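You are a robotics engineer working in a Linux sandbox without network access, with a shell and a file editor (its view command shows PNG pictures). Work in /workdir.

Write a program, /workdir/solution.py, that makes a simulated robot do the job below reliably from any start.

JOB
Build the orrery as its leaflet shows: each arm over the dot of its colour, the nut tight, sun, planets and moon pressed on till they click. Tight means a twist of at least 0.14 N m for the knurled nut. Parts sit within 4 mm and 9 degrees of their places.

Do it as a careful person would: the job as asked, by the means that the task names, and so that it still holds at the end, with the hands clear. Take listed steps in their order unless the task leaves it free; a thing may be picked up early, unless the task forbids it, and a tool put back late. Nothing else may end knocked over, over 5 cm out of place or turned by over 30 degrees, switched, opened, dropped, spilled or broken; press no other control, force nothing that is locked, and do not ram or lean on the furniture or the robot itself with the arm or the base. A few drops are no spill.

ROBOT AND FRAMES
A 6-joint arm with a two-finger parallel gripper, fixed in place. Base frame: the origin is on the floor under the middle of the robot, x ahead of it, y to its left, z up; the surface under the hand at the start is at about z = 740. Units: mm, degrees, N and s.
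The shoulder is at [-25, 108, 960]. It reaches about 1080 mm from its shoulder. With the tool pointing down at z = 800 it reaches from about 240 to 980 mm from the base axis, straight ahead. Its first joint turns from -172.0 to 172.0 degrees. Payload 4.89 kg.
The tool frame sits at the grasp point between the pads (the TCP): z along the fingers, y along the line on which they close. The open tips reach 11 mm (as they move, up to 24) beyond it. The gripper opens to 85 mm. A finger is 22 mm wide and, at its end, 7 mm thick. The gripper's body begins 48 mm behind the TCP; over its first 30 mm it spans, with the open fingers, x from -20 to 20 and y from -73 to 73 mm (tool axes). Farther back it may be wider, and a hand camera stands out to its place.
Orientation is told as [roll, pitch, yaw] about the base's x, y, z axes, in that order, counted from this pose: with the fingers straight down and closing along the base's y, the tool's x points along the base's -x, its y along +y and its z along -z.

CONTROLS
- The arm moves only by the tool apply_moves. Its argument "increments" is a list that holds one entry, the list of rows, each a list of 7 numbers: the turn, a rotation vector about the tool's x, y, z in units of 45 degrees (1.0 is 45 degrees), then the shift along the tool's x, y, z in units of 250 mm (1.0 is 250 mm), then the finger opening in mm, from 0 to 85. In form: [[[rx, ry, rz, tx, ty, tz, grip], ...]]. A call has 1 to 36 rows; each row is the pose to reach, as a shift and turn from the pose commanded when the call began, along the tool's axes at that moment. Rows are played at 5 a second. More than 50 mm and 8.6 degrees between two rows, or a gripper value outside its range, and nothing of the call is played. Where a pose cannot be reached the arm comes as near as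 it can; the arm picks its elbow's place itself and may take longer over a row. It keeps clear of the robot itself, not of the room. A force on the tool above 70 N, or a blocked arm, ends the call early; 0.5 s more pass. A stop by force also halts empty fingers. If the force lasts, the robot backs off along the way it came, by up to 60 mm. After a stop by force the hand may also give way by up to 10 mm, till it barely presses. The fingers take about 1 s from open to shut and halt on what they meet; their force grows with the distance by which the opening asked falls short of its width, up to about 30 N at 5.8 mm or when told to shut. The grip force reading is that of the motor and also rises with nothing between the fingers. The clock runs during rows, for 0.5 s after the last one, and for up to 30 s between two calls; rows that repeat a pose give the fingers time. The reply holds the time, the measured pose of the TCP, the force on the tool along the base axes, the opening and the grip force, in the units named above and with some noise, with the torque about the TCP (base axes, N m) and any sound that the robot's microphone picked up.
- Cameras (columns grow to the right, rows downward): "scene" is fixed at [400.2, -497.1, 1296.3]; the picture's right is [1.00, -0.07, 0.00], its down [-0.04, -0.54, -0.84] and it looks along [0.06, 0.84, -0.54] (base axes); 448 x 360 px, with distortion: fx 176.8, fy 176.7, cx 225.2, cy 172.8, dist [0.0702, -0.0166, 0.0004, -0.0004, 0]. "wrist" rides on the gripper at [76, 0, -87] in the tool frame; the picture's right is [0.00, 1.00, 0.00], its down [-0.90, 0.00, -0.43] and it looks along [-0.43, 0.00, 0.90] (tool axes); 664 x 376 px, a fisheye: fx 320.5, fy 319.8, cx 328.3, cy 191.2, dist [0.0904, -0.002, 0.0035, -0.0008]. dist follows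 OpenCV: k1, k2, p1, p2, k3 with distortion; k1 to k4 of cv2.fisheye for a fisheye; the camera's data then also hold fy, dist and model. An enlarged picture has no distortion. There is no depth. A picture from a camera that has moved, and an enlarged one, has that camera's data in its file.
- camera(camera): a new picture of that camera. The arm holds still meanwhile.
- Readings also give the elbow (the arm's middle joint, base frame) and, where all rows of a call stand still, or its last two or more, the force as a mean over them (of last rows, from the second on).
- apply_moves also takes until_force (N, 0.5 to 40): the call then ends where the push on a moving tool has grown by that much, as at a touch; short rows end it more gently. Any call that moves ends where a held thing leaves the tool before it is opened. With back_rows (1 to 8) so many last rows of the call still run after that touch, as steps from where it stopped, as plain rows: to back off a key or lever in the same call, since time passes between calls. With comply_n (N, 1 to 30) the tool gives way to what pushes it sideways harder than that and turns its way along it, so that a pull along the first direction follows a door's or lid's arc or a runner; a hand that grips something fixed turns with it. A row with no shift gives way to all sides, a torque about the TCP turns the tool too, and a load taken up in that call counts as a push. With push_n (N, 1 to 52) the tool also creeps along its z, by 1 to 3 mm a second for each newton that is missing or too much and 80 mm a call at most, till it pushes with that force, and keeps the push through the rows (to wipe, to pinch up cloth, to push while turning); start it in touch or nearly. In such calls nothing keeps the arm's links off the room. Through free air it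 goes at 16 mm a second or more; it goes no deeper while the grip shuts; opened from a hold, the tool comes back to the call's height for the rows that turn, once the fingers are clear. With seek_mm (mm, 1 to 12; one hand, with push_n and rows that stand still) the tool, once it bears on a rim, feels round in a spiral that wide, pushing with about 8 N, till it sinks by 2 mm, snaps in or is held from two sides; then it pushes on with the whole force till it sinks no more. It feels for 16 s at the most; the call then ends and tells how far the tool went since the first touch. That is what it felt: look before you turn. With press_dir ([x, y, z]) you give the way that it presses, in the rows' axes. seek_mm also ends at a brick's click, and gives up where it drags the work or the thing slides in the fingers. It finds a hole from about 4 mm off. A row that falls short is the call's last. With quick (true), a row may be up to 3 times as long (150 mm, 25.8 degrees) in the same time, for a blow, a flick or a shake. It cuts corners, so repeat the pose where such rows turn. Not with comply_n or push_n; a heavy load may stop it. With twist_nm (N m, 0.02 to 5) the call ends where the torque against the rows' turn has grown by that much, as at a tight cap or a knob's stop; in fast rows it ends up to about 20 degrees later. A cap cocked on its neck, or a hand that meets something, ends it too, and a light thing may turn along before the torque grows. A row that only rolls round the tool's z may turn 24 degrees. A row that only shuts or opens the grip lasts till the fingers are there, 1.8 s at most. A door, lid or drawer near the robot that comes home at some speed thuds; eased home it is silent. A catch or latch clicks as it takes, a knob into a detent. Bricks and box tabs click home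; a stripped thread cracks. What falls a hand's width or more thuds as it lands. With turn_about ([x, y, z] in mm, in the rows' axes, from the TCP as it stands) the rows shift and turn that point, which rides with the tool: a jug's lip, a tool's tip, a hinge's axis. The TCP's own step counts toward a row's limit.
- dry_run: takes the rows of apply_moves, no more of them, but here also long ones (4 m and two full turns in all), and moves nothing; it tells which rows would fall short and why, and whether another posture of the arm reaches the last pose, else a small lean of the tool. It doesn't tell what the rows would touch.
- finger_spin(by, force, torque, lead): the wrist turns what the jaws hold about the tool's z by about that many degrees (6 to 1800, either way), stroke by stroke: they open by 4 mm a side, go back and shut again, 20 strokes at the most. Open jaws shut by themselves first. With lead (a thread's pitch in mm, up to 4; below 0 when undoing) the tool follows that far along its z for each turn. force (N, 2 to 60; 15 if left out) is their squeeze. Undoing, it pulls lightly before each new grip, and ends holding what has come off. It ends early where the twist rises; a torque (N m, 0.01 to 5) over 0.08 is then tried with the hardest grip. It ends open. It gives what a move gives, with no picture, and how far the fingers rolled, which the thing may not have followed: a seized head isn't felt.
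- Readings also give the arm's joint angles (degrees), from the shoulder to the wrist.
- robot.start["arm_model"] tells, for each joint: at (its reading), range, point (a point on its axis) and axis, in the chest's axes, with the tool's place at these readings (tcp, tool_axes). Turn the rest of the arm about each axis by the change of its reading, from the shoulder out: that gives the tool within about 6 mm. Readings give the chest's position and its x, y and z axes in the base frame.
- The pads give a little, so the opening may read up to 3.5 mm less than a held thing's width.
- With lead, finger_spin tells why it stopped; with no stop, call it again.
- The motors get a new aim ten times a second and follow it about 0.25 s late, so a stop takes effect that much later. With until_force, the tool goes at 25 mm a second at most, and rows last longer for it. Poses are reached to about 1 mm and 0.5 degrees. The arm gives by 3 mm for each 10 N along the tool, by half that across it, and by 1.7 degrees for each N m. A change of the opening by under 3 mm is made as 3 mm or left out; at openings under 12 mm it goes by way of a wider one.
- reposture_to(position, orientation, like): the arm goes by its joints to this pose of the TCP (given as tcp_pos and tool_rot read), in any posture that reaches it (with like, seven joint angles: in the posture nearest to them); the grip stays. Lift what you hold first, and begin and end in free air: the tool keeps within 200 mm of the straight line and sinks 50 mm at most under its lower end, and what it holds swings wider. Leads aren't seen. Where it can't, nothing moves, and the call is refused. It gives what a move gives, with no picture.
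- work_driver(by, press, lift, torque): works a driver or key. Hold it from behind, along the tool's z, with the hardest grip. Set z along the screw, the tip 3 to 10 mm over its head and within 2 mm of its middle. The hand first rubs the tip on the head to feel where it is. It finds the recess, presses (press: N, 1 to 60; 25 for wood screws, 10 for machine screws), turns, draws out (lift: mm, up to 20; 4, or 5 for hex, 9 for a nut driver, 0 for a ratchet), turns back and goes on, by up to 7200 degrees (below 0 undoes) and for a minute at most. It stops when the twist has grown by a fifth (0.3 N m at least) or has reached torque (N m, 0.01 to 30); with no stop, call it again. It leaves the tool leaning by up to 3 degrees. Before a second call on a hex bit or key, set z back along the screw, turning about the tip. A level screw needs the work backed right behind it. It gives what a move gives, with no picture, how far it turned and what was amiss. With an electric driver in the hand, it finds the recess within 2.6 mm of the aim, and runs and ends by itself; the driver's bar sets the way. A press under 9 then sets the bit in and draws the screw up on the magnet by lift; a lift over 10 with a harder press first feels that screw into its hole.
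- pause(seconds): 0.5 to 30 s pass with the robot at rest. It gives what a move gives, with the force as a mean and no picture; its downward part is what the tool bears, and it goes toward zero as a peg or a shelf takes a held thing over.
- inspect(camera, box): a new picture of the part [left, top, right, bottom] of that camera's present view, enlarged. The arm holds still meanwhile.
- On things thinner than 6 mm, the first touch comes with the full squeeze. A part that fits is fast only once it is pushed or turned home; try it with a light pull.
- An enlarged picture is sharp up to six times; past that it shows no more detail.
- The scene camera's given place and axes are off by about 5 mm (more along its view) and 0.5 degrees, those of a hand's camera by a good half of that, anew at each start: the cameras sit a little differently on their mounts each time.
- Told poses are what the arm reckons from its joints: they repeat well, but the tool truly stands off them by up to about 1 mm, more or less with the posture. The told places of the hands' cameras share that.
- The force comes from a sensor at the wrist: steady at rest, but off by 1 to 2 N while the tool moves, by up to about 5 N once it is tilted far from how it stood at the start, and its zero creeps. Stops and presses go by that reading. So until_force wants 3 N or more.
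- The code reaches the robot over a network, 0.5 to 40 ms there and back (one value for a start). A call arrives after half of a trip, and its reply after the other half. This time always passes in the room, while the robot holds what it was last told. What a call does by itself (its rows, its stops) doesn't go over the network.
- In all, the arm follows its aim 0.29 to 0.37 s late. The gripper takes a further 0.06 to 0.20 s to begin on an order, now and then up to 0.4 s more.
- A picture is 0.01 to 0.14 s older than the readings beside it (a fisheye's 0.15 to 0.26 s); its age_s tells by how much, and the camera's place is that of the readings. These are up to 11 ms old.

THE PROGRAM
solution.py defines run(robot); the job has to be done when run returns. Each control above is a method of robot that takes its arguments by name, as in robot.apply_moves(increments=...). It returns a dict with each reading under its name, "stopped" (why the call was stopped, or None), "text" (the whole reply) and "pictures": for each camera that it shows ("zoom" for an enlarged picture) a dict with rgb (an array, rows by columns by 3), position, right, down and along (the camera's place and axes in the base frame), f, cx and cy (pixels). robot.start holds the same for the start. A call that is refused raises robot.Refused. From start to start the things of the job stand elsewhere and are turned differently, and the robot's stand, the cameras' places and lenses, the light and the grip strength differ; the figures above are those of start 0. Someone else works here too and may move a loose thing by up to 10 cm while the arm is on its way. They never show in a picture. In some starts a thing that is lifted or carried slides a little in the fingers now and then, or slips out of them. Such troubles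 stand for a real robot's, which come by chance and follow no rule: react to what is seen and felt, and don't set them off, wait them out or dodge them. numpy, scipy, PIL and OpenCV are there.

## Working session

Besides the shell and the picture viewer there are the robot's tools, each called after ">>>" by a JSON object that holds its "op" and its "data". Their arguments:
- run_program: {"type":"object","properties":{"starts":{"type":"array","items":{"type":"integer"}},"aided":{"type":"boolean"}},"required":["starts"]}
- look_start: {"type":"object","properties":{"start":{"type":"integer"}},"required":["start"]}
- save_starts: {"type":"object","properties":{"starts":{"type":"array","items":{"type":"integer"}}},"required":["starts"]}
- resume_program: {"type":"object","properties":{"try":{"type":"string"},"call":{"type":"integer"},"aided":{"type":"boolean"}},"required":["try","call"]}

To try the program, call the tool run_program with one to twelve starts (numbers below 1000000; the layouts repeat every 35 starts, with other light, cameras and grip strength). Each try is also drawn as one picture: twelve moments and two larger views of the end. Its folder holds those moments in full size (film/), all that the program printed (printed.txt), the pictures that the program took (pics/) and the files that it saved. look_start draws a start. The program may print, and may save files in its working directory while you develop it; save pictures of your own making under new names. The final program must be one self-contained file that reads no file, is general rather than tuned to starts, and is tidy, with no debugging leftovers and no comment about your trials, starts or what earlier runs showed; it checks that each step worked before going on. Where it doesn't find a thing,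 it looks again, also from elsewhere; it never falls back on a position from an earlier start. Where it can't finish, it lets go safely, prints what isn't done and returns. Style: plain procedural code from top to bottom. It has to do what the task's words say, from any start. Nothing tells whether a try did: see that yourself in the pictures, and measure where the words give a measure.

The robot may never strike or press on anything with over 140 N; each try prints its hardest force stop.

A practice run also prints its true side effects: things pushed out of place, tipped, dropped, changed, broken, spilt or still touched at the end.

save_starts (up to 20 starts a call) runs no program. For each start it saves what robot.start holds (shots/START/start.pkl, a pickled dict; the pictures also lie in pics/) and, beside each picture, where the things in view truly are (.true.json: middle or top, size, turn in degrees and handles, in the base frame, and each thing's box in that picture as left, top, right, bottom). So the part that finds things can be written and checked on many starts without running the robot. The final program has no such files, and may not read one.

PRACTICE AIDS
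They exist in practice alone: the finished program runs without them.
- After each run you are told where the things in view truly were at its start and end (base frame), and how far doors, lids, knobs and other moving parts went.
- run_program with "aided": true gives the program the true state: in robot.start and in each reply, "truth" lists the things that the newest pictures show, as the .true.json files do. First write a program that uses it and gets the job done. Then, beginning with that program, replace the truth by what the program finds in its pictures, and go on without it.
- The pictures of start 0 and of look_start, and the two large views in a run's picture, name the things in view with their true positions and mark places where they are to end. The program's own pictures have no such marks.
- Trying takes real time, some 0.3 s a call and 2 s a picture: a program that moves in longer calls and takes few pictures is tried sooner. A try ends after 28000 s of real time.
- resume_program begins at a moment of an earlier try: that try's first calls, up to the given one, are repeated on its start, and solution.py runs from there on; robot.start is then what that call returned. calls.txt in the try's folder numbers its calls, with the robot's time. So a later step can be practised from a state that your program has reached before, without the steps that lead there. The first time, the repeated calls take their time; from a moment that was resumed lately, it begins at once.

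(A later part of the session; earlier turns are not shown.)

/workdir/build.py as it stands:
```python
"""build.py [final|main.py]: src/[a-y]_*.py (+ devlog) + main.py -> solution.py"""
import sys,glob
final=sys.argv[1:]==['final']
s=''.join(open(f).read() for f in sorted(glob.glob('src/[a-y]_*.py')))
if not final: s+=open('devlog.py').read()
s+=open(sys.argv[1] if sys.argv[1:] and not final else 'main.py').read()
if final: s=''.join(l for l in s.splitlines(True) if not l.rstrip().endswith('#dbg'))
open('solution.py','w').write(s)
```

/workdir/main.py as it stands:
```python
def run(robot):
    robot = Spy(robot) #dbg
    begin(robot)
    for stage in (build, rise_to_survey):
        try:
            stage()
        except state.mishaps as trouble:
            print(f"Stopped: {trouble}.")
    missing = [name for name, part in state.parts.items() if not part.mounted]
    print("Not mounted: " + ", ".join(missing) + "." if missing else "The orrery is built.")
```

View /tmp/m.png

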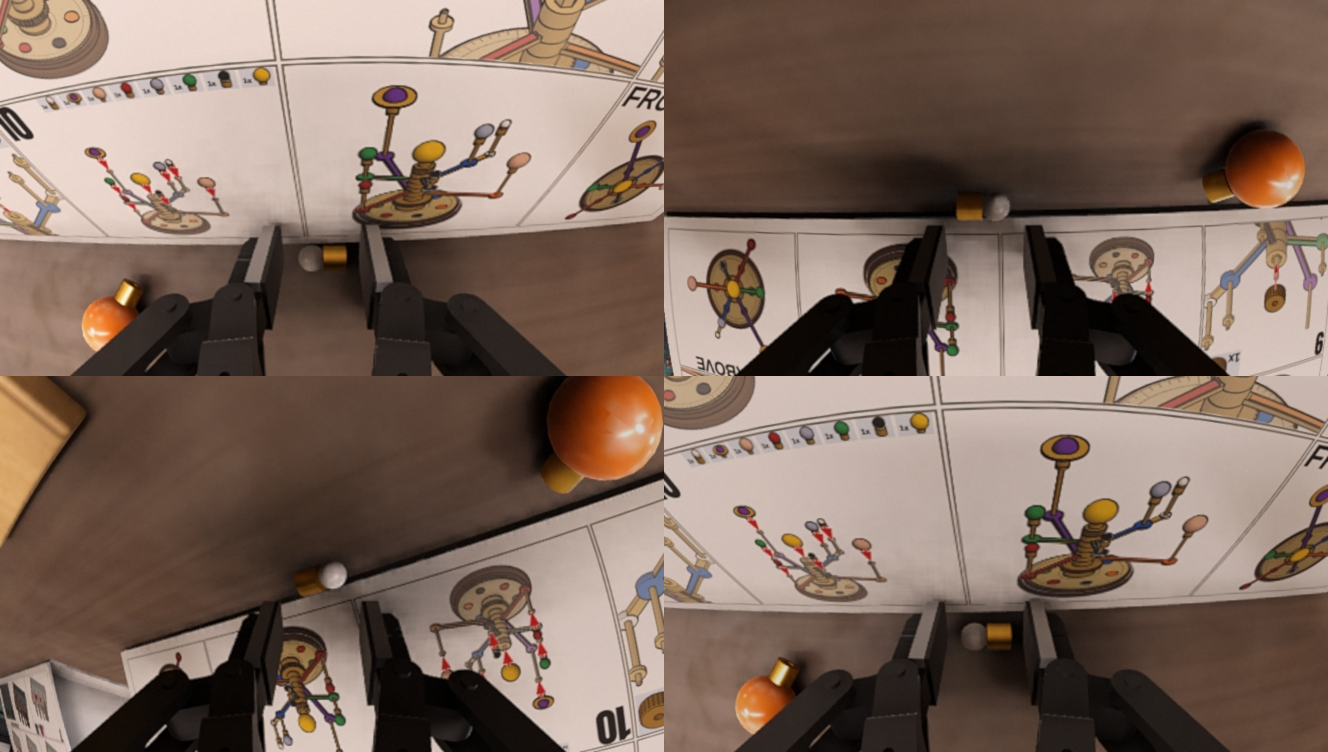

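```bash
cd /workdir && python3 build.py final && python3 lint.py; sed -n 1,480p solution.py
```

```text
unused top ['run'] dups []
dial_outline unused ['view'] undefined [] shadows []
attrs never read {'blur'}
2258 lines; >120: 0 >130: 0
   ? 2208 print(f"Setting down: {trouble}.")
   ? 2223 print(f"{part.name.capitalize()}: {trouble}.")
   ? 2256 print(f"Stopped: {trouble}.")
   ? 2258 print("Not mounted: " + ", ".join(missing) + "." if missing else "The orrery is built.")
"""Builds the orrery: gear, six arms, nut, then sun, planets and moon.

Lengths are in mm and angles in degrees, in the robot's base frame. A pose of the tool is a
position p and a matrix R whose columns are the tool's axes.
"""
from copy import copy
from functools import lru_cache
from types import SimpleNamespace as Record

import cv2
import numpy as np
from scipy.optimize import least_squares, linear_sum_assignment
from scipy.spatial import ConvexHull, KDTree
from scipy.spatial.transform import Rotation

UP = np.array([0.0, 0.0, 1.0])
TOOL_DOWN = np.diag([-1.0, 1.0, -1.0])

TABLE = 740.0
DIAL, SEAT, HEX_TOP, PIN_TOP, THREAD_TOP = TABLE + np.array([23.0, 40.0, 125.0, 142.0, 145.0])
BASE_RADIUS, DOT_CIRCLE, DOT_RADIUS = 78.0, 47.0, 8.5
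HUB_RADIUS, HOLE_FLATS, BAR_HEIGHT, FOOT_RADIUS = 13.0, 12.4, 4.0, 10.5
POST_RADIUS, COLLAR_RADIUS, SLEEVE, PIN_LENGTH = 2.5, 6.0, 9.6, 8.5

# The arms in the leaflet's order: how far out their posts stand, and how high they are.
ARMS = {"purple": (142.0, 92.0), "orange": (122.0, 80.0), "red": (102.0, 68.0),
        "blue": (84.5, 56.0), "green": (68.0, 43.0), "black": (52.0, 31.0)}
MOON_POST = 116.0
# The spheres: colour and radius of the ball.
SPHERES = {"black planet": ("black", 7.0), "green planet": ("green", 10.0), "moon": ("white", 6.0),
           "blue planet": ("blue", 10.5), "red planet": ("red", 8.0), "orange planet": ("orange", 15.0),
           "purple planet": ("purple", 11.0), "sun": ("yellow", 18.0)}

state = Record()


class Trouble(Exception):
    """A step that did not work; the text says why."""


# ---------------------------------------------------------------- geometry

def unit(v):
    v = np.asarray(v, float)
    return v / np.maximum(np.linalg.norm(v, axis=-1, keepdims=True), 1e-12)


def length(v):
    return np.linalg.norm(v, axis=-1)


def heading(degrees):
    """The level unit vector(s) at this bearing."""
    a = np.radians(degrees)
    return np.stack([np.cos(a), np.sin(a), np.zeros_like(a)], -1)


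def bearing(v):
    return np.degrees(np.arctan2(v[1], v[0]))


def wrapped(degrees, period=360.0):
    return (degrees + period / 2) % period - period / 2


def turn(axis, degrees):
    return Rotation.from_rotvec(unit(axis) * degrees, degrees=True).as_matrix()


def angle_between(a, b):
    return np.degrees(np.arccos(np.clip(unit(a) @ unit(b), -1, 1)))


def swing(a, b):
    """The smallest rotation that takes direction a to direction b."""
    return turn(np.cross(a, b), angle_between(a, b))


def at_height(p, z):
    return np.array([p[0], p[1], z], float)


def tool_frame(yaw, lean=0.0):
    """Fingers down, the camera looking towards yaw; a positive lean takes the camera up over the tips."""
    return turn(UP, yaw) @ turn([0, 1, 0], lean) @ TOOL_DOWN


# ---------------------------------------------------------------- the arm

def read_arm_model(start):
    """Link lengths and joint ranges of the arm."""
    model = start["arm_model"]
    point = np.array(model["point"]) + start["chest position"]
    side = np.array(model["axis"][1])
    down = np.array(model["tool_axes"])[:, 2]
    wrist = point[6] + down * ((point[5] - point[6]) @ down)

    def flat(v):
        return length(v - side * (v @ side))

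    return Record(origin=point[0], upper=flat(point[3] - point[1]), fore=flat(point[4] - point[3]),
                  knuckle=flat(wrist - point[4]), offset=(wrist - point[0]) @ side,
                  inset=(wrist - point[4]) @ side,
                  hand=length(np.array(model["tcp"]) + start["chest position"] - wrist),
                  ranges=np.array(model["range"])[[0, 1, 3, 4, 5, 6]])


def posture(p, R):
    """Joint angles for a pose, the slack left in reach, and points along the wrist and forearm."""
    arm, z = state.arm, R[:, 2]
    wrist = p - arm.hand * z
    v = wrist - arm.origin
    pan = bearing(v) - np.degrees(np.arcsin(min(1.0, arm.offset / max(length(v[:2]), 1e-6))))
    out, side = heading(pan), heading(pan + 90)
    ahead = unit(np.cross(z, side))
    knuckle = wrist - arm.knuckle * ahead
    far, high = (knuckle - arm.origin) @ out, knuckle[2] - arm.origin[2]
    span = np.hypot(far, high)
    bend = np.arccos(np.clip((span ** 2 - arm.upper ** 2 - arm.fore ** 2) / (2 * arm.upper * arm.fore), -1, 1))
    lift = np.arctan2(far, high) - np.arctan2(arm.fore * np.sin(bend), arm.upper + arm.fore * np.cos(bend))
    pitch = np.degrees(lift + bend - np.arctan2(ahead @ out, ahead[2])) + 90
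    roll = np.degrees(np.arctan2(np.cross(ahead, -R[:, 0]) @ z, -R[:, 0] @ ahead))
    joints = np.array([pan, np.degrees(lift), np.degrees(bend), pitch, angle_between(z, side), roll])
    elbow = arm.origin + arm.upper * (np.sin(lift) * out + np.cos(lift) * UP) + (arm.offset - arm.inset) * side
    return Record(joints=joints, slack=arm.upper + arm.fore - span,
                  chain=np.array([wrist, knuckle, knuckle - arm.inset * side, elbow]))


def pan_of(point):
    return bearing(point - state.arm.origin)


def reachable(p, R, slack=6.0):
    """Whether the arm takes a pose with this much to spare, both in reach and before it meets itself or its stand."""
    pose = posture(p, R)
    pan, lift, bend, pitch, side, _ = pose.joints
    low, high = state.arm.ranges.T
    margin = np.array([3, 3, 3, 3, 3, 2.5])
    room_to_fold = min(157.5 - bend, 250 - pitch, lift - np.interp(pan, [20, 30], [-30, -18]))
    clear_of_stand = length((p - state.arm.origin)[:2]) > np.interp(pan_of(p), [45, 75], [300, 375])
    return bool(min(pose.slack, 1.5 * room_to_fold) > slack and clear_of_stand and 18 < side < 162
                and np.all(pose.joints > low + margin) and np.all(pose.joints < high - margin))


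def between(p0, R0, p1, R1, share):
    """A pose on the straight way between two poses, on which the last joint turns evenly."""
    p = p0 + (p1 - p0) * share
    R = turn(np.cross(R0[:, 2], R1[:, 2]), angle_between(R0[:, 2], R1[:, 2]) * share) @ R0
    roll = posture(p0, R0).joints[5] * (1 - share) + posture(p1, R1).joints[5] * share
    return p, turn(R[:, 2], roll - posture(p, R).joints[5]) @ R


def take_readings(reply, asked=None):
    """Notes a reply, and where the arm now aims: near the asked pose if it got there, else where it stands."""
    state.reply = reply
    state.p = np.array(reply["tcp_pos"], float)
    state.R = Rotation.from_euler("xyz", reply["tool_rot"], degrees=True).as_matrix() @ TOOL_DOWN
    state.width = reply["grip_width"]
    state.heard += str(reply.get("heard", ""))
    state.aim = state.p, state.R
    if asked is not None and length(asked[0] - state.p) < 1.6:
        slip = Rotation.from_matrix(state.R @ asked[1].T).as_rotvec()
        state.aim = asked[0] + 0.25 * (state.p - asked[0]), Rotation.from_rotvec(0.4 * slip).as_matrix() @ asked[1]
    return reply


def play(poses, **options):
    """Plays poses, one a row. Tells whether all of them were played."""
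    p0, R0 = state.aim
    rows = [[*Rotation.from_matrix(R0.T @ R).as_rotvec(degrees=True) / 45, *R0.T @ (p - p0) / 250, state.grip]
            for p, R in poses]
    if "press_dir" in options:
        options["press_dir"] = (R0.T @ options["press_dir"]).tolist()
    reply = state.robot.apply_moves(increments=[np.array(rows).tolist()], **options)
    done = not reply["stopped"] and "out of reach" not in reply["text"]
    take_readings(reply, poses[-1] if done and "push_n" not in options and "comply_n" not in options else None)
    part = state.held
    if part and state.width < 1:
        part.at, part.fell, state.held = at_height(state.p, TABLE), True, None
        raise Trouble(f"the {part.name} is no longer in the fingers")
    if part and "left the tool" in reply["text"]:
        stand(4)
    return done


def straight_way(p0, R0, p1, R1, step):
    """Poses on the way between two poses, both included, at most step mm and one row's turn apart."""
    count = max(1, int(np.ceil(length(p1 - p0) / step)))
    while True:
        poses = [between(p0, R0, p1, R1, i / count) for i in range(count + 1)]
        largest = np.degrees(max(Rotation.from_matrix(a[1].T @ b[1]).magnitude() for a, b in zip(poses, poses[1:])))
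        if largest < 7.8:
            return poses
        count = int(count * largest / 7.8) + 1


def follow(poses, **options):
    """Plays any number of poses and comes to rest at the last. Tells whether it got there."""
    return all(play(poses[i:i + 34] + poses[i:i + 34][-1:] * 2, **options) for i in range(0, len(poses), 34))


def move(p, R=None, step=45.0, **options):
    return follow(straight_way(*state.aim, p, state.aim[1] if R is None else R, step)[1:], **options)


def stand(rows, **options):
    return play([state.aim] * rows, **options)


def set_grip(width):
    state.grip = float(np.clip(width, 0, 85))
    stand(2)


def tip_reach(width):
    """How far the fingertips stand out beyond the tool's point at this opening."""
    return np.sqrt(57.5 ** 2 - (width / 2 - 5.5) ** 2) - 33.0


# ---------------------------------------------------------------- pictures

def as_view(picture):
    """A picture with its camera's place, corrected for how the camera sits on its mount."""
    view = Record(rgb=picture["rgb"], told=picture, centre=np.array([picture["cx"], picture["cy"]]),
                  focal=np.array([picture["f"], picture.get("fy", picture["f"])]),
                  dist=picture.get("dist"), p=state.p, R=state.R, width=state.width)
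    remount(view, state.mount)
    return view


def remount(view, mount):
    axes = np.array([view.told["right"], view.told["down"], view.told["along"]], float).T
    view.eye = view.told["position"] + axes @ mount[:3]
    view.axes = axes @ Rotation.from_rotvec(mount[3:], degrees=True).as_matrix()


def fisheye_radius(angle, k):
    return angle * (1 + angle ** 2 * (k[0] + angle ** 2 * (k[1] + angle ** 2 * (k[2] + angle ** 2 * k[3]))))


def project(view, points):
    """Pixels (column, row) of points."""
    v = (points - view.eye) @ view.axes
    if view.dist is None:
        return v[..., :2] / np.maximum(v[..., 2:], 1e-3) * view.focal + view.centre
    off = np.maximum(length(v[..., :2]), 1e-9)
    radius = fisheye_radius(np.minimum(np.arctan2(off, v[..., 2]), 1.4), view.dist)
    return v[..., :2] * (radius / off)[..., None] * view.focal + view.centre


def rays(view, pixels):
    """Unit directions in which pixels look."""
    flat = (np.asarray(pixels, float) - view.centre) / view.focal
    off = np.maximum(length(flat), 1e-9)
    if view.dist is not None:
        angles = np.linspace(0, 1.4, 400)
        flat = flat * (np.tan(np.interp(off, fisheye_radius(angles, view.dist), angles)) / off)[..., None]
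    return unit(np.concatenate([flat, np.ones_like(flat[..., :1])], -1) @ view.axes.T)


def on_level(view, pixels, z):
    """The points at height z that pixels show."""
    d = rays(view, pixels)
    return view.eye + d * ((z - view.eye[2]) / np.minimum(d[..., 2:], -1e-3))


def sample(image, pixels):
    """Image values at pixels, which may lie between whole ones."""
    flat = np.asarray(pixels, np.float32).reshape(-1, 2)
    padded = np.resize(flat, ((len(flat) // 1024 + 1) * 1024, 2)).reshape(-1, 1024, 2)
    values = cv2.remap(image, padded, None, cv2.INTER_LINEAR, borderMode=cv2.BORDER_REPLICATE)
    return values.reshape(-1, *image.shape[2:])[:len(flat)].reshape(np.shape(pixels)[:-1] + image.shape[2:])


def in_picture(view, pixels, margin=0.0):
    size = np.array(view.rgb.shape[1::-1])
    return np.all((pixels >= margin) & (pixels <= size - 1 - margin), -1)


def read_camera(start):
    """The wrist camera's lens and its told place on the tool."""
    view = as_view(start["pictures"]["wrist"])
    return Record(centre=view.centre, focal=view.focal, dist=view.dist, rgb=view.rgb,
                  eye=state.R.T @ (view.eye - state.p), axes=state.R.T @ view.axes)


def camera_at(p, R):
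    """The wrist camera as it would stand with the tool at this pose."""
    lens = state.lens
    return Record(centre=lens.centre, focal=lens.focal, dist=lens.dist, rgb=lens.rgb,
                  eye=p + R @ lens.eye, axes=R @ lens.axes)


def wide_view():
    return as_view(state.robot.camera(camera="wrist")["pictures"]["wrist"])


def close_view(point, radius):
    """An enlarged picture of all within radius of a point."""
    camera = camera_at(state.p, state.R)
    half = min(max(camera.focal[0] * radius / length(point - camera.eye), 40), 185)
    size = np.array(camera.rgb.shape[1::-1])
    middle = np.clip(project(camera, point), half, size - half)
    box = [int(round(v)) for v in (*(middle - half), *(middle + half))]
    return as_view(state.robot.inspect(camera="wrist", box=box)["pictures"]["zoom"])


def viewing_pose(point, distance, yaw, lean, raised=0.0):
    """The pose from which the camera sees point, raised by so many degrees from the picture's middle."""
    R = tool_frame(yaw, lean)
    sight = state.lens.axes @ [0, -np.sin(np.radians(raised)), np.cos(np.radians(raised))]
    return point - R @ (state.lens.eye + sight * distance), R


# ---------------------------------------------------------------- fitting outlines to pictures
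# An outline is an array of rows [x, y, z, tx, ty, tz, shown]: points on an edge, its direction there,
# and 0 where the thing itself hides the point.

def across(axis):
    """Two unit vectors square to axis and to each other."""
    first = unit(np.cross(axis, [0.31, 0.93, 0.17]))
    return first, np.cross(unit(axis), first)


def circle(centre, radius, axis=UP, count=40):
    u, v = across(axis)
    a = np.linspace(0, 2 * np.pi, count, endpoint=False)[:, None]
    cos, sin = np.cos(a), np.sin(a)
    return np.hstack([centre + radius * (cos * u + sin * v), cos * v - sin * u, np.ones_like(a)])


def line(a, b, count=8):
    return np.hstack([np.linspace(a, b, count), np.tile([*unit(np.subtract(b, a)), 1.0], (count, 1))])


def hexagon(centre, flats, count=5):
    corners = centre + heading(30 + 60.0 * np.arange(7)) * flats / np.sqrt(3)
    return np.vstack([line(a + (b - a) * 0.15, a + (b - a) * 0.85, count) for a, b in zip(corners, corners[1:])])


def placed(outline, at, axes):
    return np.hstack([outline[:, :3] @ axes.T + at, outline[:, 3:6] @ axes.T, outline[:, 6:]])


def ball_rim(centre, radius, eye, count=48):
    back = radius / length(eye - centre)
    return circle(centre + (eye - centre) * back ** 2, radius * np.sqrt(1 - back ** 2), eye - centre, count)


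def rod_sides(a, b, radius, eye, count=8):
    side = unit(np.cross(b - a, eye - a)) * radius
    return np.vstack([line(a + side, b + side, count), line(a - side, b - side, count)])


def colours(view):
    """The picture in Lab, lightly smoothed."""
    if not hasattr(view, "lab"):
        view.lab = cv2.cvtColor(cv2.GaussianBlur(view.rgb.astype(np.float32) / 255, (0, 0), 1.0), cv2.COLOR_RGB2Lab)
    return view.lab


def outline_pixels(view, outline):
    """Where an outline falls in a picture, and its normals there."""
    pixels = project(view, outline[..., :3])
    along = unit(project(view, outline[..., :3] + 0.05 * outline[..., 3:6]) - pixels)
    return pixels, along[..., ::-1] * [1, -1]


def usable(view, outline, pixels):
    return (outline[..., 6] > 0) & shown(view, pixels)


def edge_score(view, outline, spread=1.5):
    """How well outlines (the last two axes) lie on edges of the picture, from 0 to 1."""
    lab = colours(view)
    pixels, normals = outline_pixels(view, outline)
    over = length(sample(lab, pixels + spread * normals) - sample(lab, pixels - spread * normals))
    sideways = spread * normals[..., ::-1] * [1, -1]
    along = length(sample(lab, pixels + sideways) - sample(lab, pixels - sideways))
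    strength = np.maximum(over - along - 0.5, 0)
    seen = usable(view, outline, pixels)
    return (seen * strength / (strength + 4)).sum(-1) / np.maximum(seen.sum(-1), 0.5 * outline[..., 6].sum(-1) + 1)


def best_shift(views, outline_of, reach, step=0.5):
    """The level shift of at most reach that lays outline_of(view) best on the pictures' edges, and its score."""
    grid = np.mgrid[-reach:reach + 1e-6:step, -reach:reach + 1e-6:step].reshape(2, -1).T
    shifts, scores = np.pad(grid[length(grid) <= reach], ((0, 0), (0, 5))), 0
    for view in views:
        outline = outline_of(view)
        spread = max(1.5, 0.7 * step * view.focal[0] / length(outline[0, :3] - view.eye))
        scores = scores + edge_score(view, outline + shifts[:, None], spread)
    return shifts[scores.argmax(), :3], scores.max()


def find_edges(view, outline, reach):
    """For each point of an outline, the clearest edge within reach (mm) along its normal."""
    pixels, normals = outline_pixels(view, outline)
    scale = length(outline[:, :3] - view.eye).mean() / view.focal[0]
    steps = np.linspace(-1, 1, 25) * max(reach / scale, 2.5)
    places = pixels[:, None] + normals[:, None] * steps[:, None]
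    lab = colours(view)
    slope = length(sample(lab, places + normals[:, None]) - sample(lab, places - normals[:, None]))
    crests = (slope[:, 1:-1] >= slope[:, :-2]) & (slope[:, 1:-1] > slope[:, 2:])
    merit = crests * np.sqrt(slope[:, 1:-1]) * (1 - 0.6 * np.linspace(-1, 1, 23) ** 2)
    best, rows = merit.argmax(1) + 1, np.arange(len(pixels))
    left, peak, right = (slope[rows, best + i] for i in (-1, 0, 1))
    fraction = np.clip(0.5 * (right - left) / (2 * peak - left - right + 1e-6), -1, 1)
    offset = steps[best] + (steps[1] - steps[0]) * fraction
    weight = (merit.max(1) > 0) * usable(view, outline, pixels) * np.clip((peak - 1.2) / 4, 0, 1)
    return Record(pixels=pixels + normals * offset[:, None], normals=normals, weight=weight, scale=scale,
                  seen=usable(view, outline, pixels))


def fit_outline(views, outline_of, guess, reaches=(1.2, 0.6, 0.4), doubt=5.0):
    """Moves the parameters of outline_of(parameters, view) till it lies on the pictures' edges.

    doubt tells how far each parameter may be from the guess. Gives the parameters and the share
    of the outline that then lies on an edge.
    """
    guess = values = np.array(guess, float)
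    for reach in reaches:
        found = [find_edges(view, outline_of(values, view), reach) for view in views]

        def gaps(x):
            return [((project(view, outline_of(x, view)[:, :3]) - edges.pixels) * edges.normals).sum(1) * edges.scale
                    for view, edges in zip(views, found)]

        def costs(x):
            off = np.concatenate(gaps(x)) * weight / (0.3 * reach)
            return np.r_[0.3 * reach * np.sign(off) * np.sqrt(np.log1p(off ** 2)), 0.15 * (x - guess) / doubt]

        weight = np.concatenate([edges.weight for edges in found])
        values = least_squares(costs, values, max_nfev=12).x
    seen = np.concatenate([edges.seen for edges in found])
    near = np.abs(np.concatenate(gaps(values))) < max(0.25, 0.8 * found[0].scale)
    return values, (near & (weight > 0.25)).sum() / max(seen.sum(), 0.3 * len(seen))


def fit_anywhere(views, outline_of, at, rises, reach):
    """Fits the place of outline_of(place, view), searching about the line of sight to at, at these heights over it."""
    sight, starts = np.mean([(view.eye - at) / (view.eye - at)[2] for view in views], 0), []
    for start in at + np.outer(rises, sight):
        shift, score = best_shift(views, lambda view: outline_of(start, view), reach, reach / 13)
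        starts.append((start + shift, score))
    starts = sorted(starts, key=lambda start: -start[1])[:4]
    fits = [fit_outline(views, outline_of, start, (1.5, 0.9, 0.5, 0.35)) for start, _ in starts]
    return max(fits, key=lambda fit: fit[1])


def hand_boxes(width):
    """The hand as boxes in its own axes, for the finger on the +y side and the middle: (low, high) corners."""
    half, tip = width / 2, tip_reach(width)
    return [([-11, half, tip - 38], [11, half + 7.5, tip]),
            ([-11, half + 7, tip - 38], [11, half + 12, tip - 14]),
            ([-14, half - 1, tip - 52], [14, half + 30, tip - 36]),
            ([-20, min(half, 8), -80], [20, half + 16, tip - 50 if width < 30 else -48]),
            ([-20, half - 2, -50], [20, half + 16, tip - 38])]


def finger_mask(view):
    """Where the fingers are in a picture."""
    if not hasattr(view, "fingers"):
        view.fingers = np.zeros(view.rgb.shape[:2], np.uint8)
        for mirror in ([1, 1, 1], [1, -1, 1]):
            for low, high in hand_boxes(view.width):
                corners = np.array(np.meshgrid(*zip(np.array(low) - 0.7, np.array(high) + 0.7))).reshape(3, -1).T
                pixels = project(view, view.p + (corners * mirror) @ view.R.T)
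                cv2.fillConvexPoly(view.fingers, cv2.convexHull(np.clip(pixels, -9000, 9000).astype(np.int32)), 1)
    return view.fingers


def shown(view, pixels, margin=3):
    """Which pixels lie in the picture and clear of the fingers."""
    return in_picture(view, pixels, margin) & (sample(finger_mask(view), pixels) == 0)


def level_grid(corner, count, step, z):
    """Points of a square grid; x grows along a row and y from row to row."""
    grid, steps = np.full((count, count, 3), z, np.float32), np.arange(count) * step
```

```bash
cd /workdir && grep -v '#dbg' src/l_mount.py; grep -v '#dbg' src/y_begin.py
```

```text
# ---------------------------------------------------------------- getting a part ready

BLOCKED = 90.0      # A grasp that costs more would run into something.


def before(part):
    """The names of the parts that are mounted before this one."""
    names = list(state.parts)
    return names[:names.index(part.name)]


def plan_mounting(part, hold, maps):
    """The axes in which a part, held so, is best mounted, with the cost of that."""
    at, axes = mounted_pose(part)
    at = at + UP * GEAR_DROP * (part.kind == "gear")
    body, best = hand_shape(round(part.width), round(part.width + 10)), Record(cost=np.inf)
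    for yaw in range(0, 360, {"arm": 360, "gear": 60}.get(part.kind, 20)):
        p, R = pose_for(hold, at, turn(UP, yaw) @ axes)
        roll = posture(p, R).joints[5]
        free_to_turn = part.kind == "arm" or abs(roll) < 120
        if free_to_turn and reachable(p, R, 15) and reachable(at_height(p, TABLE + 215), R, 6):
            cost = crowding(maps, p, R, body, 0.15) + abs(roll) / 1000
            best = Record(cost=cost, axes=turn(UP, yaw) @ axes) if cost < best.cost else best
    return best


def mounting_grasp(part, at, axes, maps):
    """The best grasp in which a part can be both taken and mounted."""
    def mounting_cost(grasp):
        return plan_mounting(part, (grasp.R.T @ (at - grasp.p), grasp.R.T @ axes), maps).cost

    grasps = [grasp for grasp in firm_grasps(part, at, axes) if part.kind != "nut" or grasp.R[2, 2] < -0.999]
    return best_grasp(part, grasps, maps, mounting_cost)


def next_grasp(part, at, axes, maps):
    """The grasp that brings a part on: to stand it up if it lies, else to mount it."""
    if is_lying(part, axes):
        return best_grasp(part, (leaning_grasps if part.kind == "sphere" else righting_grasps)(part, at, axes), maps[0])
    return mounting_grasp(part, at, axes, maps[1])


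def cost_of(grasp):
    return grasp.cost if grasp else 1000.0


def make_ready(part, dearest=np.inf):
    """Stands a part up and moves it into the clear as needed. Gives the grasp in which to mount it."""
    def next_cost(at, axes):
        return cost_of(next_grasp(part, at, axes, maps))

    for moves in range(6):
        locate(part)
        maps = obstacles(part), obstacles(part, before(part))
        grasp, lying = next_grasp(part, part.at, part.axes, maps), is_lying(part, part.axes)
        easy = best_grasp(part, all_grasps(part, part.at, part.axes), maps[0]) if cost_of(grasp) > 4.5 else None
        if min(cost_of(grasp), cost_of(easy)) > dearest:
            raise Trouble("it is hemmed in, so others go first")
        if cost_of(easy) + 2.5 < cost_of(grasp) and cost_of(easy) < BLOCKED and moves < 3:
            take(part, easy)
            set_down(tilt_of(part.axes) if lying else 0.0, next_cost if lying or part.kind != "sphere" else None)
        elif cost_of(grasp) > BLOCKED:
            break
        elif lying:
            take(part, grasp)
            set_down(grasp.tilt, next_cost if grasp.tilt > 60 else None)
        else:
            return grasp
    raise Trouble(f"there is no way to take the {part.name} for mounting")


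def make_room(part):
    """Moves a part away now if the parts mounted before it will leave no room to take it."""
    if part.at is None or cost_of(mounting_grasp(part, part.at, part.axes, obstacles(part, before(part)))) > 4.5:
        make_ready(part)


# ---------------------------------------------------------------- mounting

GEAR_DROP, THREAD_PITCH, THREAD_START = 40.0, 1.0, TABLE + 129
TIPPING_MOMENT = 2100.0     # N mm about the base's rim that a press stays under.


def mounted_axes(part):
    """The axes in which the held part is to go on the orrery."""
    plan = plan_mounting(part, state.hold, obstacles(part))
    if plan.cost > 30:
        raise Trouble(f"there is no room to mount the {part.name} as it is held")
    return plan.axes


def line_up_ring(part):
    """Brings the held ring over the column. Gives the tool's pose for any height of the ring's underside."""
    for _ in range(3):
        axes, yaw = mounted_axes(part), state.base[2]
        approach(*pose_for(state.hold, at_height(state.base, THREAD_TOP + 14), axes))
        if base_in_place():
            see_held()
            axes = turn(UP, state.base[2] - yaw) @ axes
            return lambda z: pose_for(state.hold, at_height(state.base, z), axes)
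        find_base_again()
    raise Trouble("the base is not to be seen under the hand")


def sink(push, enough, rows=6):
    """Pushes the held part down till it is lower than enough or sinks no more. Gives its height."""
    for _ in range(12):
        start = held_pose()[0][2]
        stand(rows, push_n=push, comply_n=2, press_dir=-UP)
        if not enough < held_pose()[0][2] < start - 0.6:
            break
    return held_pose()[0][2]


def mount_ring(part):
    """Slides the gear or an arm down the hexagonal column."""
    take(part, make_ready(part))
    pose_at = line_up_ring(part)
    move(*pose_at(THREAD_TOP + 8))
    if not move(*pose_at(HEX_TOP + 3), step=5, until_force=6):
        raise Trouble(f"the {part.name} did not go over the thread")
    goal = part.seat + GEAR_DROP * (part.kind == "gear")
    p, R = pose_at(HEX_TOP + 2)
    for shift in 1.2 * heading(np.array([0, 180, 90, 270, 0])):
        if sink(7, HEX_TOP - 6, 5) < HEX_TOP - 3:
            break
        move(p + shift, R, step=3)
    else:
        raise Trouble(f"the {part.name} did not go on the column")
    if part.kind == "gear":
        move(at_height(state.p, state.p[2] + goal - held_pose()[0][2]), step=4, comply_n=2)
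    elif sink(8, goal + 1, int(np.clip((held_pose()[0][2] - goal) / 3 + 6, 6, 34))) > goal + 1.5:
        sink(15, goal + 1)
    if held_pose()[0][2] > goal + 4:
        raise Trouble(f"the {part.name} stuck on the column")
    if held_pose()[0][2] < goal - 5 and part.kind == "arm":
        below = state.parts[before(part)[-1]]
        below.at, below.mounted, below.fell = None, False, True
        raise Trouble(f"the {below.name} is not under it")
    let_go()
    part.mounted, (part.at, part.axes) = True, mounted_pose(part)


def mount_nut(part):
    """Sets the nut on the thread and turns it till it is tight."""
    take(part, make_ready(part))
    pose_at = line_up_ring(part)
    move(*pose_at(THREAD_TOP + 4))
    if sink(5, THREAD_START + 1, 12) > THREAD_TOP - 4:
        stand(10, push_n=8, seek_mm=3)
        if sink(5, THREAD_START + 1, 12) > THREAD_TOP - 4:
            raise Trouble("the nut did not go on the thread")
    let_go()
    p, R = pose_at(THREAD_START)
    for turns in range(2, 18, 2):
        move(*pose_at(max(THREAD_START + 2 - turns, part.seat + 2)))
        spin(720, torque=0.22)
        if state.reply["stopped"]:
            break
    tight = "torque" in (state.reply["stopped"] or "")
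    top, quality = measure_pin(state.parts["sun"], R)
    if not tight or (turns < 6 and (quality < 0.5 or top[2] > THREAD_TOP + 1.5)):
        take_nut_off(part, p, R)
        raise Trouble("the nut did not come tight on the arms")
    part.mounted, (part.at, part.axes) = True, mounted_pose(part)


def spin(degrees, **options):
    take_readings(state.robot.finger_spin(by=degrees, force=20, lead=np.sign(degrees) * THREAD_PITCH, **options))
    state.grip = state.width


def take_nut_off(part, p, R):
    """Unscrews the nut, with the hand about this pose, till it is held."""
    approach(p, R)
    for _ in range(6):
        spin(-720)
        if abs(state.width - part.width + 1) < 3:
            state.held, state.grip = part, 0.0
            move(state.p + UP * 25, step=5)
            return
        set_grip(part.width + 10)
        move(p, R)


def pin_outline(part, top, eye):
    if part.name == "sun":
        return placed(top_outline(state.parts["nut"]), top - UP * (THREAD_TOP - state.parts["nut"].seat), np.eye(3))
    collar = circle(top - UP * PIN_LENGTH, COLLAR_RADIUS)
    return np.vstack([collar, rod_sides(top - UP * 1.5, top - UP * 6, 2.0, eye, 6), circle(top, 1.35, count=12)])


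def measure_pin(part, R):
    """The top of a sphere's pin, seen from either side of this orientation of the tool, and how well it is seen."""
    top, views = pin_place(part), []
    for side in (45, -45):
        go_to_see(top, 190, bearing(R[:, 1]) - 90 + side, min(np.degrees(np.arcsin(R[2, 0])), 0), 6)
        views.append(close_view(top - UP * 6, 28))
    top, quality = fit_anywhere(views, lambda x, view: pin_outline(part, x, view.eye), top, np.arange(-6, 7.0), 8)
    return top, quality


def find_pin(part, R):
    top, quality = measure_pin(part, R)
    if quality < 0.5:
        find_base_again()
        raise Trouble(f"the pin for the {part.name} is not where it should be")
    return top


def check_pin(part, top, view):
    """The top of a pin, shifted level to where a later picture shows it, if it does."""
    shift, _ = best_shift([view], lambda _: pin_outline(part, top, view.eye), 4)
    seen, quality = fit_outline([view], lambda x, _: pin_outline(part, x, view.eye), top + shift, (1.0, 0.6, 0.35),
                                np.array([3, 3, 0.05]))
    return seen if quality > 0.75 else top


def rock(part):
    """Pushes the held sphere down while swaying and twisting it about its sleeve's mouth."""
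    (p, R), pivot = state.aim, held_pose()[0] - UP * (part.stem - 3)
    sways = [turn(heading(720 * share), 3.0 * np.sin(np.pi * share)) @ turn(UP, 10 * np.sin(2 * np.pi * share))
             for share in np.linspace(0, 1, 25)[1:]]
    play([(pivot + sway @ (p - pivot), sway @ R) for sway in sways], push_n=6, press_dir=-UP)


def work_onto_pin(part, top):
    """Slides the held sphere down its pin and eases off the springy arm.

    The pin sags under the push, so a sleeve that seems only just down may be jammed: it is lifted and set on again.
    """
    def depth():
        return top[2] - (held_pose()[0][2] - part.stem)

    p, R = state.aim
    for enough in PIN_LENGTH + np.array([1, 0.5, 0, -0.5, -1.5]):
        if depth() > 1.5:
            move(at_height(p, state.p[2] + depth() - 1.5), R, step=3)
        sink(5, top[2] + part.stem - 3)
        if depth() < 1.5:
            stand(10, push_n=8, seek_mm=2, press_dir=-UP)
        if depth() < 1.5 or depth() > PIN_LENGTH + 9:
            raise Trouble(f"the {part.name} did not go on its pin")
        if "snap" not in state.heard:
            rock(part)
        if "snap" not in state.heard:
            stand(8, push_n=2, press_dir=-UP)
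        if "snap" in state.heard or depth() > enough:
            return
    raise Trouble(f"the {part.name} did not slide down its pin")


def press_home(part):
    """Presses on the ball with the shut fingertips till it clicks, swaying as the post leans out under the load."""
    R = state.R if state.R[2, 2] < -0.99 else swing(state.R[:, 2], -UP) @ state.R
    p = part.at + UP * part.radius - R[:, 2] * tip_reach(0)
    move(at_height(state.p, p[2] + 16))
    move(p + UP * 16, R)
    set_grip(0)
    if move(p - UP * 10, R, step=3, until_force=4):
        part.at, part.fell = at_height(part.at, TABLE), True
        raise Trouble(f"the {part.name} is not on its pin")
    out = at_height(pin_place(part), 0) - at_height(state.base, 0)
    sways = [unit(out) * shift for shift in (0.7, 1.5, 2.2, 2.2, 1.1, 0, -0.8, -0.8, 0)]
    sways += [turn(UP, 720 * share) @ unit(out) * 2.5 * np.sin(np.pi * share) for share in np.linspace(0, 1, 19)[1:]]
    for push in (push for push in (14, 20, 25, 31, 38, 46) if push * (length(out) - BASE_RADIUS) < TIPPING_MOMENT):
        stand(6, push_n=push, comply_n=2, press_dir=-UP)
        if "snap" not in state.heard and push >= 20:
            play([(state.p + sway, state.R) for sway in sways], push_n=push, press_dir=-UP)
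        if "snap" in state.heard:
            break
    move(at_height(state.p, p[2] + 20), step=4)


def mount_sphere(part):
    """Puts a sphere on its pin and presses it on till it clicks."""
    take(part, make_ready(part))
    R = pose_for(state.hold, part.at, mounted_axes(part))[1]
    top = find_pin(part, R)
    approach(*pose_for(state.hold, top + UP * (part.stem + 15), R @ state.hold[1]))
    hold = state.hold
    top = check_pin(part, top, see_held())
    if tilt_of(held_pose()[1]) > 4:
        # Edges behind the sleeve can mislead, so it is seen again against another background.
        state.hold = hold
        move(state.p + UP * 40)
        see_held()
    if tilt_of(held_pose()[1]) > 10:
        raise Trouble(f"the {part.name} has turned in the fingers")
    axes = swing(held_pose()[1][:, 2], UP) @ held_pose()[1]
    move(*pose_for(state.hold, top + UP * (part.stem + 3), axes), step=14)
    state.heard = ""
    work_onto_pin(part, top)
    let_go()
    if "snap" not in state.heard:
        press_home(part)
    if "snap" not in state.heard:
        raise Trouble(f"the {part.name} did not click")
    part.mounted, (part.at, part.axes) = True, mounted_pose(part)


# ---------------------------------------------------------------- the job

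def begin(robot):
    state.robot, state.mount, state.held, state.heard = robot, np.zeros(6), None, ""
    state.flight, state.barred = [], []
    take_readings(robot.start)
    state.grip = min(85.0, state.width)
    state.arm, state.lens = read_arm_model(robot.start), read_camera(robot.start)
    state.parts, state.surveys, state.random = make_parts(), 0, np.random.default_rng(0)
    # A fit raises ValueError when its pictures hold nothing to fit to.
    state.mishaps = (Trouble, robot.Refused, ValueError)


def free_hand():
    """After a mishap: sets down what is held, and opens the fingers."""
    for _ in range(4):
        try:
            if state.held:
                set_down(tilt_of(state.held.axes) if is_lying(state.held, state.held.axes) else 0.0)
        except state.mishaps as trouble:
            print(f"Setting down: {trouble}.")
    if state.held:
        let_go()
    if state.grip < 20:
        move(state.p + UP * 15)
        set_grip(25)


def attempt(step, part, tries):
    """Does a step with a part, again if it goes wrong. Tells whether it is done."""
    for _ in range(tries):
        try:
            step(part)
            return True
        except state.mishaps as trouble:
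            print(f"{part.name.capitalize()}: {trouble}.")
            free_hand()
    return False


def build():
    find_base()
    survey()
    spheres = [part for part in state.parts.values() if part.kind == "sphere"]
    rings = [part for part in state.parts.values() if part.kind != "sphere"]
    awkward = [part for part in reversed(spheres) if not attempt(lambda one: make_ready(one, 10), part, 1)]
    for part in awkward:
        attempt(make_ready, part, 3)
    cleared_for = np.full(3, np.inf)
    while not rings[-1].mounted:
        part, *later = (ring for ring in rings if not ring.mounted)
        if length(state.base - cleared_for) > 10:
            cleared_for = state.base
            for other in later + spheres:
                attempt(make_room, other, 3)
        part.tries += 1
        if not attempt(mount_nut if part.kind == "nut" else mount_ring, part, 1) and part.tries > 6:
            return
    for part in spheres:
        attempt(mount_sphere, part, 5)
```

```bash
cd /workdir && grep -v '#dbg' src/j_find.py
```

```text
# ---------------------------------------------------------------- finding things

SURVEY_HEIGHT = TABLE + 380.0


def survey_pose(pan, outer=False):
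    radius, yaw, lean = (800, 150, 22) if outer else (420, 0, 5)
    R = tool_frame(pan + yaw, lean)
    return at_height(state.arm.origin + heading(pan) * radius, SURVEY_HEIGHT + 90) - R @ state.lens.eye, R


def rise_to_survey():
    """Takes the hand up, drawing it in first where it is far out."""
    if not reachable(at_height(state.p, SURVEY_HEIGHT), state.R):
        pan = pan_of(state.p)
        fly(at_height(state.arm.origin + heading(pan) * 600, TABLE + 220), tool_frame(pan))
    move(at_height(state.p, max(state.p[2], SURVEY_HEIGHT)))


def calibrate(place):
    """Looks at the dial from several sides for its place and the camera's mount. Tells whether the views agree."""
    point, views, places = at_height(place, DIAL), [], []
    stations = ((0, -5, 400, 0), (-110, 0, 290, 0), (0, -5, 290, 0), (110, 0, 290, 0), (60, 0, 300, 20))
    for yaw, lean, distance, raised in stations:
        pose = viewing_pose(point, distance, pan_of(point) + yaw, lean, raised)
        if reachable(*pose) and move(*pose):
            views.append(close_view(point, 80))
            place, quality = fit_dial(views[-1], np.r_[place[:3], 0.0], 12)
            places.append(place)
            if quality < 0.5:
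                return False
    place, mount, error = fit_mount(views, places)
    if error < 0.35:
        state.base, state.mount, state.dots = place, mount, read_dots(views, place)
    return error < 0.35


def find_base():
    rise_to_survey()
    first = pan_of(state.p)
    for offset in (0, 0, 30, 60, 20, -20, -50, -80, -40, 0):
        move(*survey_pose(np.clip(first + offset, -120, 120)))
        view = wide_view()
        place = spot_dial(view, on_level(view, view.centre, DIAL), 480)
        if place is not None:
            pixels = project(view, np.vstack([circle(at_height(place, TABLE), r)[:, :3] for r in (110, 140, 170, 200)]))
            state.wood = np.median(sample(log_colours(view), pixels)[shown(view, pixels)], 0)
            if calibrate(place):
                return
            rise_to_survey()
    raise Trouble("the orrery's base is not to be seen")


def base_in_place():
    """Tells whether the camera sees the dial about where it was, and if so takes the base's place from that."""
    view = close_view(at_height(state.base, DIAL), 72)
    place, quality = fit_dial(view, state.base, 3)
    if quality > 0.48:
        state.base = place
    return quality > 0.48


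def find_base_again():
    """Looks round about for a base that may have been moved."""
    middle = at_height(state.base, DIAL)
    for yaw, distance in ((0, 400), (70, 400), (-70, 450)):
        go_to_see(middle, distance, pan_of(middle) + yaw, 10, 8)
        place = spot_dial(close_view(middle, 190), middle, 140)
        if place is not None:
            point = at_height(place, DIAL)
            go_to_see(point, 320, pan_of(point), 0, 15)
            view = close_view(point, 75)
            place, quality = fit_dial(view, place, 4)
            if quality > 0.45:
                state.base = place + [0, 0, turn_of_dial(view, place)]
                forget_clutter(BASE_SHAPE + at_height(place, 0))
                return
    raise Trouble("the base is not where it was")


def turn_of_dial(view, place):
    """The multiple of 60 degrees to add to a dial's yaw for its dots to have their colours."""
    costs = dot_costs([view], place)
    return 60.0 * np.argmin([sum(costs[(k + round(state.dots[colour] / 60)) % 6][i] for i, colour in enumerate(ARMS))
                             for k in range(6)])


def likely_places(part):
    """Where the survey may show a part, the likeliest first. Places far out or amid tall things count less."""
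    low = state.table | ((state.clutter > 0) & (state.clutter < TABLE + 20))
    low = cv2.dilate(low.astype(np.uint8), disc((part.width / 2 + 9) / CELL))
    found = sightings(state.survey, part, state.base, 580)
    for sighting in found:
        sighting.score *= 1.0 if low[cells(sighting.at)] else 0.3
        if part.kind == "sphere":
            sighting.score *= min(roundness(state.survey, part, sighting.at) / 0.55, 1.2)
            sighting.score *= np.interp(length(sighting.at[:2] - state.base[:2]), [440, 640], [1.0, 0.3])
    return sorted((one for one in found if one.score > 0.15), key=lambda sighting: -sighting.score)


def survey():
    """Pictures the whole table from above, maps it and notes roughly where the loose parts are."""
    rise_to_survey()
    pan, wide, state.survey = pan_of(at_height(state.base, DIAL)) + wrapped(6.0 * state.surveys, 17), [], []
    state.surveys += 1
    for outer, offsets in ((False, (44, 22, 0, -22, -44)), (True, (-30, -15, 0, 15, 30))):
        for offset in offsets:
            move(*survey_pose(pan + offset, outer))
            wide.append(wide_view())
            reply = state.robot.inspect(camera="wrist", box=[158, 0, 498, 340])
            state.survey.append(as_view(reply["pictures"]["zoom"]))
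    map_clutter(wide + state.survey)
    loose = [part for part in state.parts.values() if not part.mounted]
    for part in loose:
        part.at = None
    for part in loose:
        for sighting in likely_places(part)[:1]:
            if sighting.score > 0.35:
                part.at, part.axes = sighting.at, turn(UP, sighting.yaw)
    for part in state.parts.values():
        if part.mounted or (part.at is not None and part.kind != "sphere"):
            forget_clutter(cloud(part, part.at, part.axes))
    move(*survey_pose(pan))


def look_at(point, radius, without=None, count=2):
    """Enlarged pictures of a place from sides that nothing hides it from; with more than two, well over the fingers."""
    maps, options, views = obstacles(without), [], []
    for yaw in pan_of(point) + np.arange(-135, 136, 22.5):
        for lean in (0, 10, -12, -24):
            for farther in (0, 70):
                p, R = viewing_pose(point, 250 + 0.7 * radius + farther, yaw, lean, 9 * (count > 2))
                crowded = crowding(maps, p, R, hand_shape(round(state.grip))) if within_reach(p, R) else np.inf
                if crowded < 18:
                    sight = unit(camera_at(p, R).eye - point)
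                    ray = point + sight * np.arange(16, 200, 4.0)[:, None]
                    hidden = (maps.near[0][cells(ray)] > ray[:, 2]).sum()
                    cost = 3 * crowded + min(hidden, 6) + 0.03 * abs(lean) + farther / 100
                    cost += 30 * sum(length(p - place) < 60 for place in state.barred)
                    options.append(Record(pose=(p, R), sight=sight, cost=cost, roll=posture(p, R).joints[5]))
    while options and len(views) < count:
        roll = posture(*state.aim).joints[5]
        best = min(options, key=lambda option: option.cost + abs(option.roll - roll) / 300)
        state.barred.append(best.pose[0])
        approach(*best.pose)
        state.barred.pop()
        views.append(close_view(point, radius))
        for option in options:
            option.cost += 0.3 * max(0.0, 34 - angle_between(option.sight, best.sight))
    return views


def close_fits(views, part, middle, radius):
    """Poses of a part that close views bear out."""
    for sighting in sightings(views, part, middle, radius)[:2]:
        if part.kind == "sphere":
            fit = fit_sphere(views, part, sighting.at)
        else:
            fit = fit_ring(views, part, sighting.at, sighting.yaw)
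        if fit[2] > 0.58 and has_room(part, *fit[:2]):
            yield fit[:2]
    for at, axes, quality in fit_fallen(views, part, middle, radius)[:1]:
        if quality > 0.5:
            yield (at, axes) if is_lying(part, axes) else fit_ring(views, part, at, bearing(axes[:, 0]))[:2]


def look_for(part, at, axes):
    """Looks closely for a part near this pose, and notes its pose if it is there."""
    out = part.reach / 2 if part.kind == "arm" else 0.0
    middle, radius = at + axes[:, 0] * out, 50 + 0.8 * out
    views = look_at(at_height(middle, max(middle[2], TABLE) + 6), radius, part, 3 if part.fell and out else 2)
    for part.at, part.axes in close_fits(views, part, middle, radius) if views else []:
        forget_clutter(cloud(part, part.at, part.axes))
        return True
    return False


def follow_up(part, found, views, middle, radius):
    """Looks closely at sightings of a part, then where the views may show it fallen. Tells whether it is found."""
    return (any(look_for(part, one.at, turn(UP, one.yaw)) for one in found)
            or any(look_for(part, at, np.eye(3)) for at in brass_spots(views, part, middle, radius + 70))
            or any(look_for(part, at, axes) for at, axes, _ in fit_fallen(views, part, middle, radius)[:3]))


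def locate(part):
    """Finds a loose part: where it was last seen, round about there, or anywhere on the table."""
    if part.at is not None:
        last = part.at
        if look_for(part, last, part.axes):
            return
        part.at, last = None, at_height(last, TABLE + 10)
        radius = 170 + 0.5 * getattr(part, "reach", 0)
        views = look_at(last, radius, count=4)
        if views and follow_up(part, sightings(views, part, last, radius)[:2], views, last, radius):
            return
    if part.kind == "sphere" and not part.fell and follow_up(part, likely_places(part)[:5], [], state.base, 580):
        return
    survey()
    part.at, part.fell = None, True
    if not follow_up(part, likely_places(part)[:6], state.survey, state.base, 580):
        raise Trouble(f"the {part.name} is not to be seen")


def see_held():
    """Measures from a picture how the held part sits in the fingers. Gives the picture."""
    part = state.held
    at, axes = held_pose()
    view = close_view(at + axes[:, 2] * (part.height if part.kind != "sphere" else -3), 33)

    def in_sight(*pose):
        outline = part_outline(part, *pose, view.eye)
        return usable(view, outline, project(view, outline[:, :3])).sum() + 1

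    def score(pose):
        return edge_score(view, part_outline(part, *pose, view.eye), 5.0) * min(in_sight(*pose) / expected, 1)

    def merit(place, frame, quality):
        return (quality * min(in_sight(place, frame) / expected, 1) - 0.03 * max(length(place - at) - 2, 0)
                - 0.007 * max(angle_between(frame[:, 2], axes[:, 2]) - 3, 0))

    aside, expected = unit(np.cross(at - view.eye, state.R[:, 1])), in_sight(at, axes)
    slid = [(at + aside * shift, axes) for shift in np.arange(-10, 10.1, 1.0)]
    turned = [(place, turn(hinge, angle) @ axes) for place, _ in slid
              for hinge in state.R.T[:2] for angle in (-30, -20, -10, 10, 20, 30)]
    fits = [fit_part([view], part, *start, [2, 0.5, 2, 3, 5, 4], frame=state.R)
            for start in ((at, axes), max(slid, key=score), max(turned, key=score))]
    fits.append(fit_part([view], part, at, axes, [1, 0.3, 0.2, 0.4, 0.4, 0.8], frame=state.R))
    at, axes, quality = fits[np.argmax(np.add([merit(*fit) for fit in fits], [0.04, 0.01, 0, 0]))]
    if quality < (0.33 if part.kind == "sphere" else 0.45):
        raise Trouble(f"the {part.name} does not sit in the fingers as it should")
    state.hold = state.R.T @ (at - state.p), state.R.T @ axes
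    return view
```

```bash
cd /workdir && cp solution.py final_064.py && rm -rf src_064 && cp -r src src_064 && tail -15 solution.py
```

```text
        if not attempt(mount_nut if part.kind == "nut" else mount_ring, part, 1) and part.tries > 6:
            return
    for part in spheres:
        attempt(mount_sphere, part, 5)


def run(robot):
    begin(robot)
    for stage in (build, rise_to_survey):
        try:
            stage()
        except state.mishaps as trouble:
            print(f"Stopped: {trouble}.")
    missing = [name for name, part in state.parts.items() if not part.mounted]
    print("Not mounted: " + ", ".join(missing) + "." if missing else "The orrery is built.")
```

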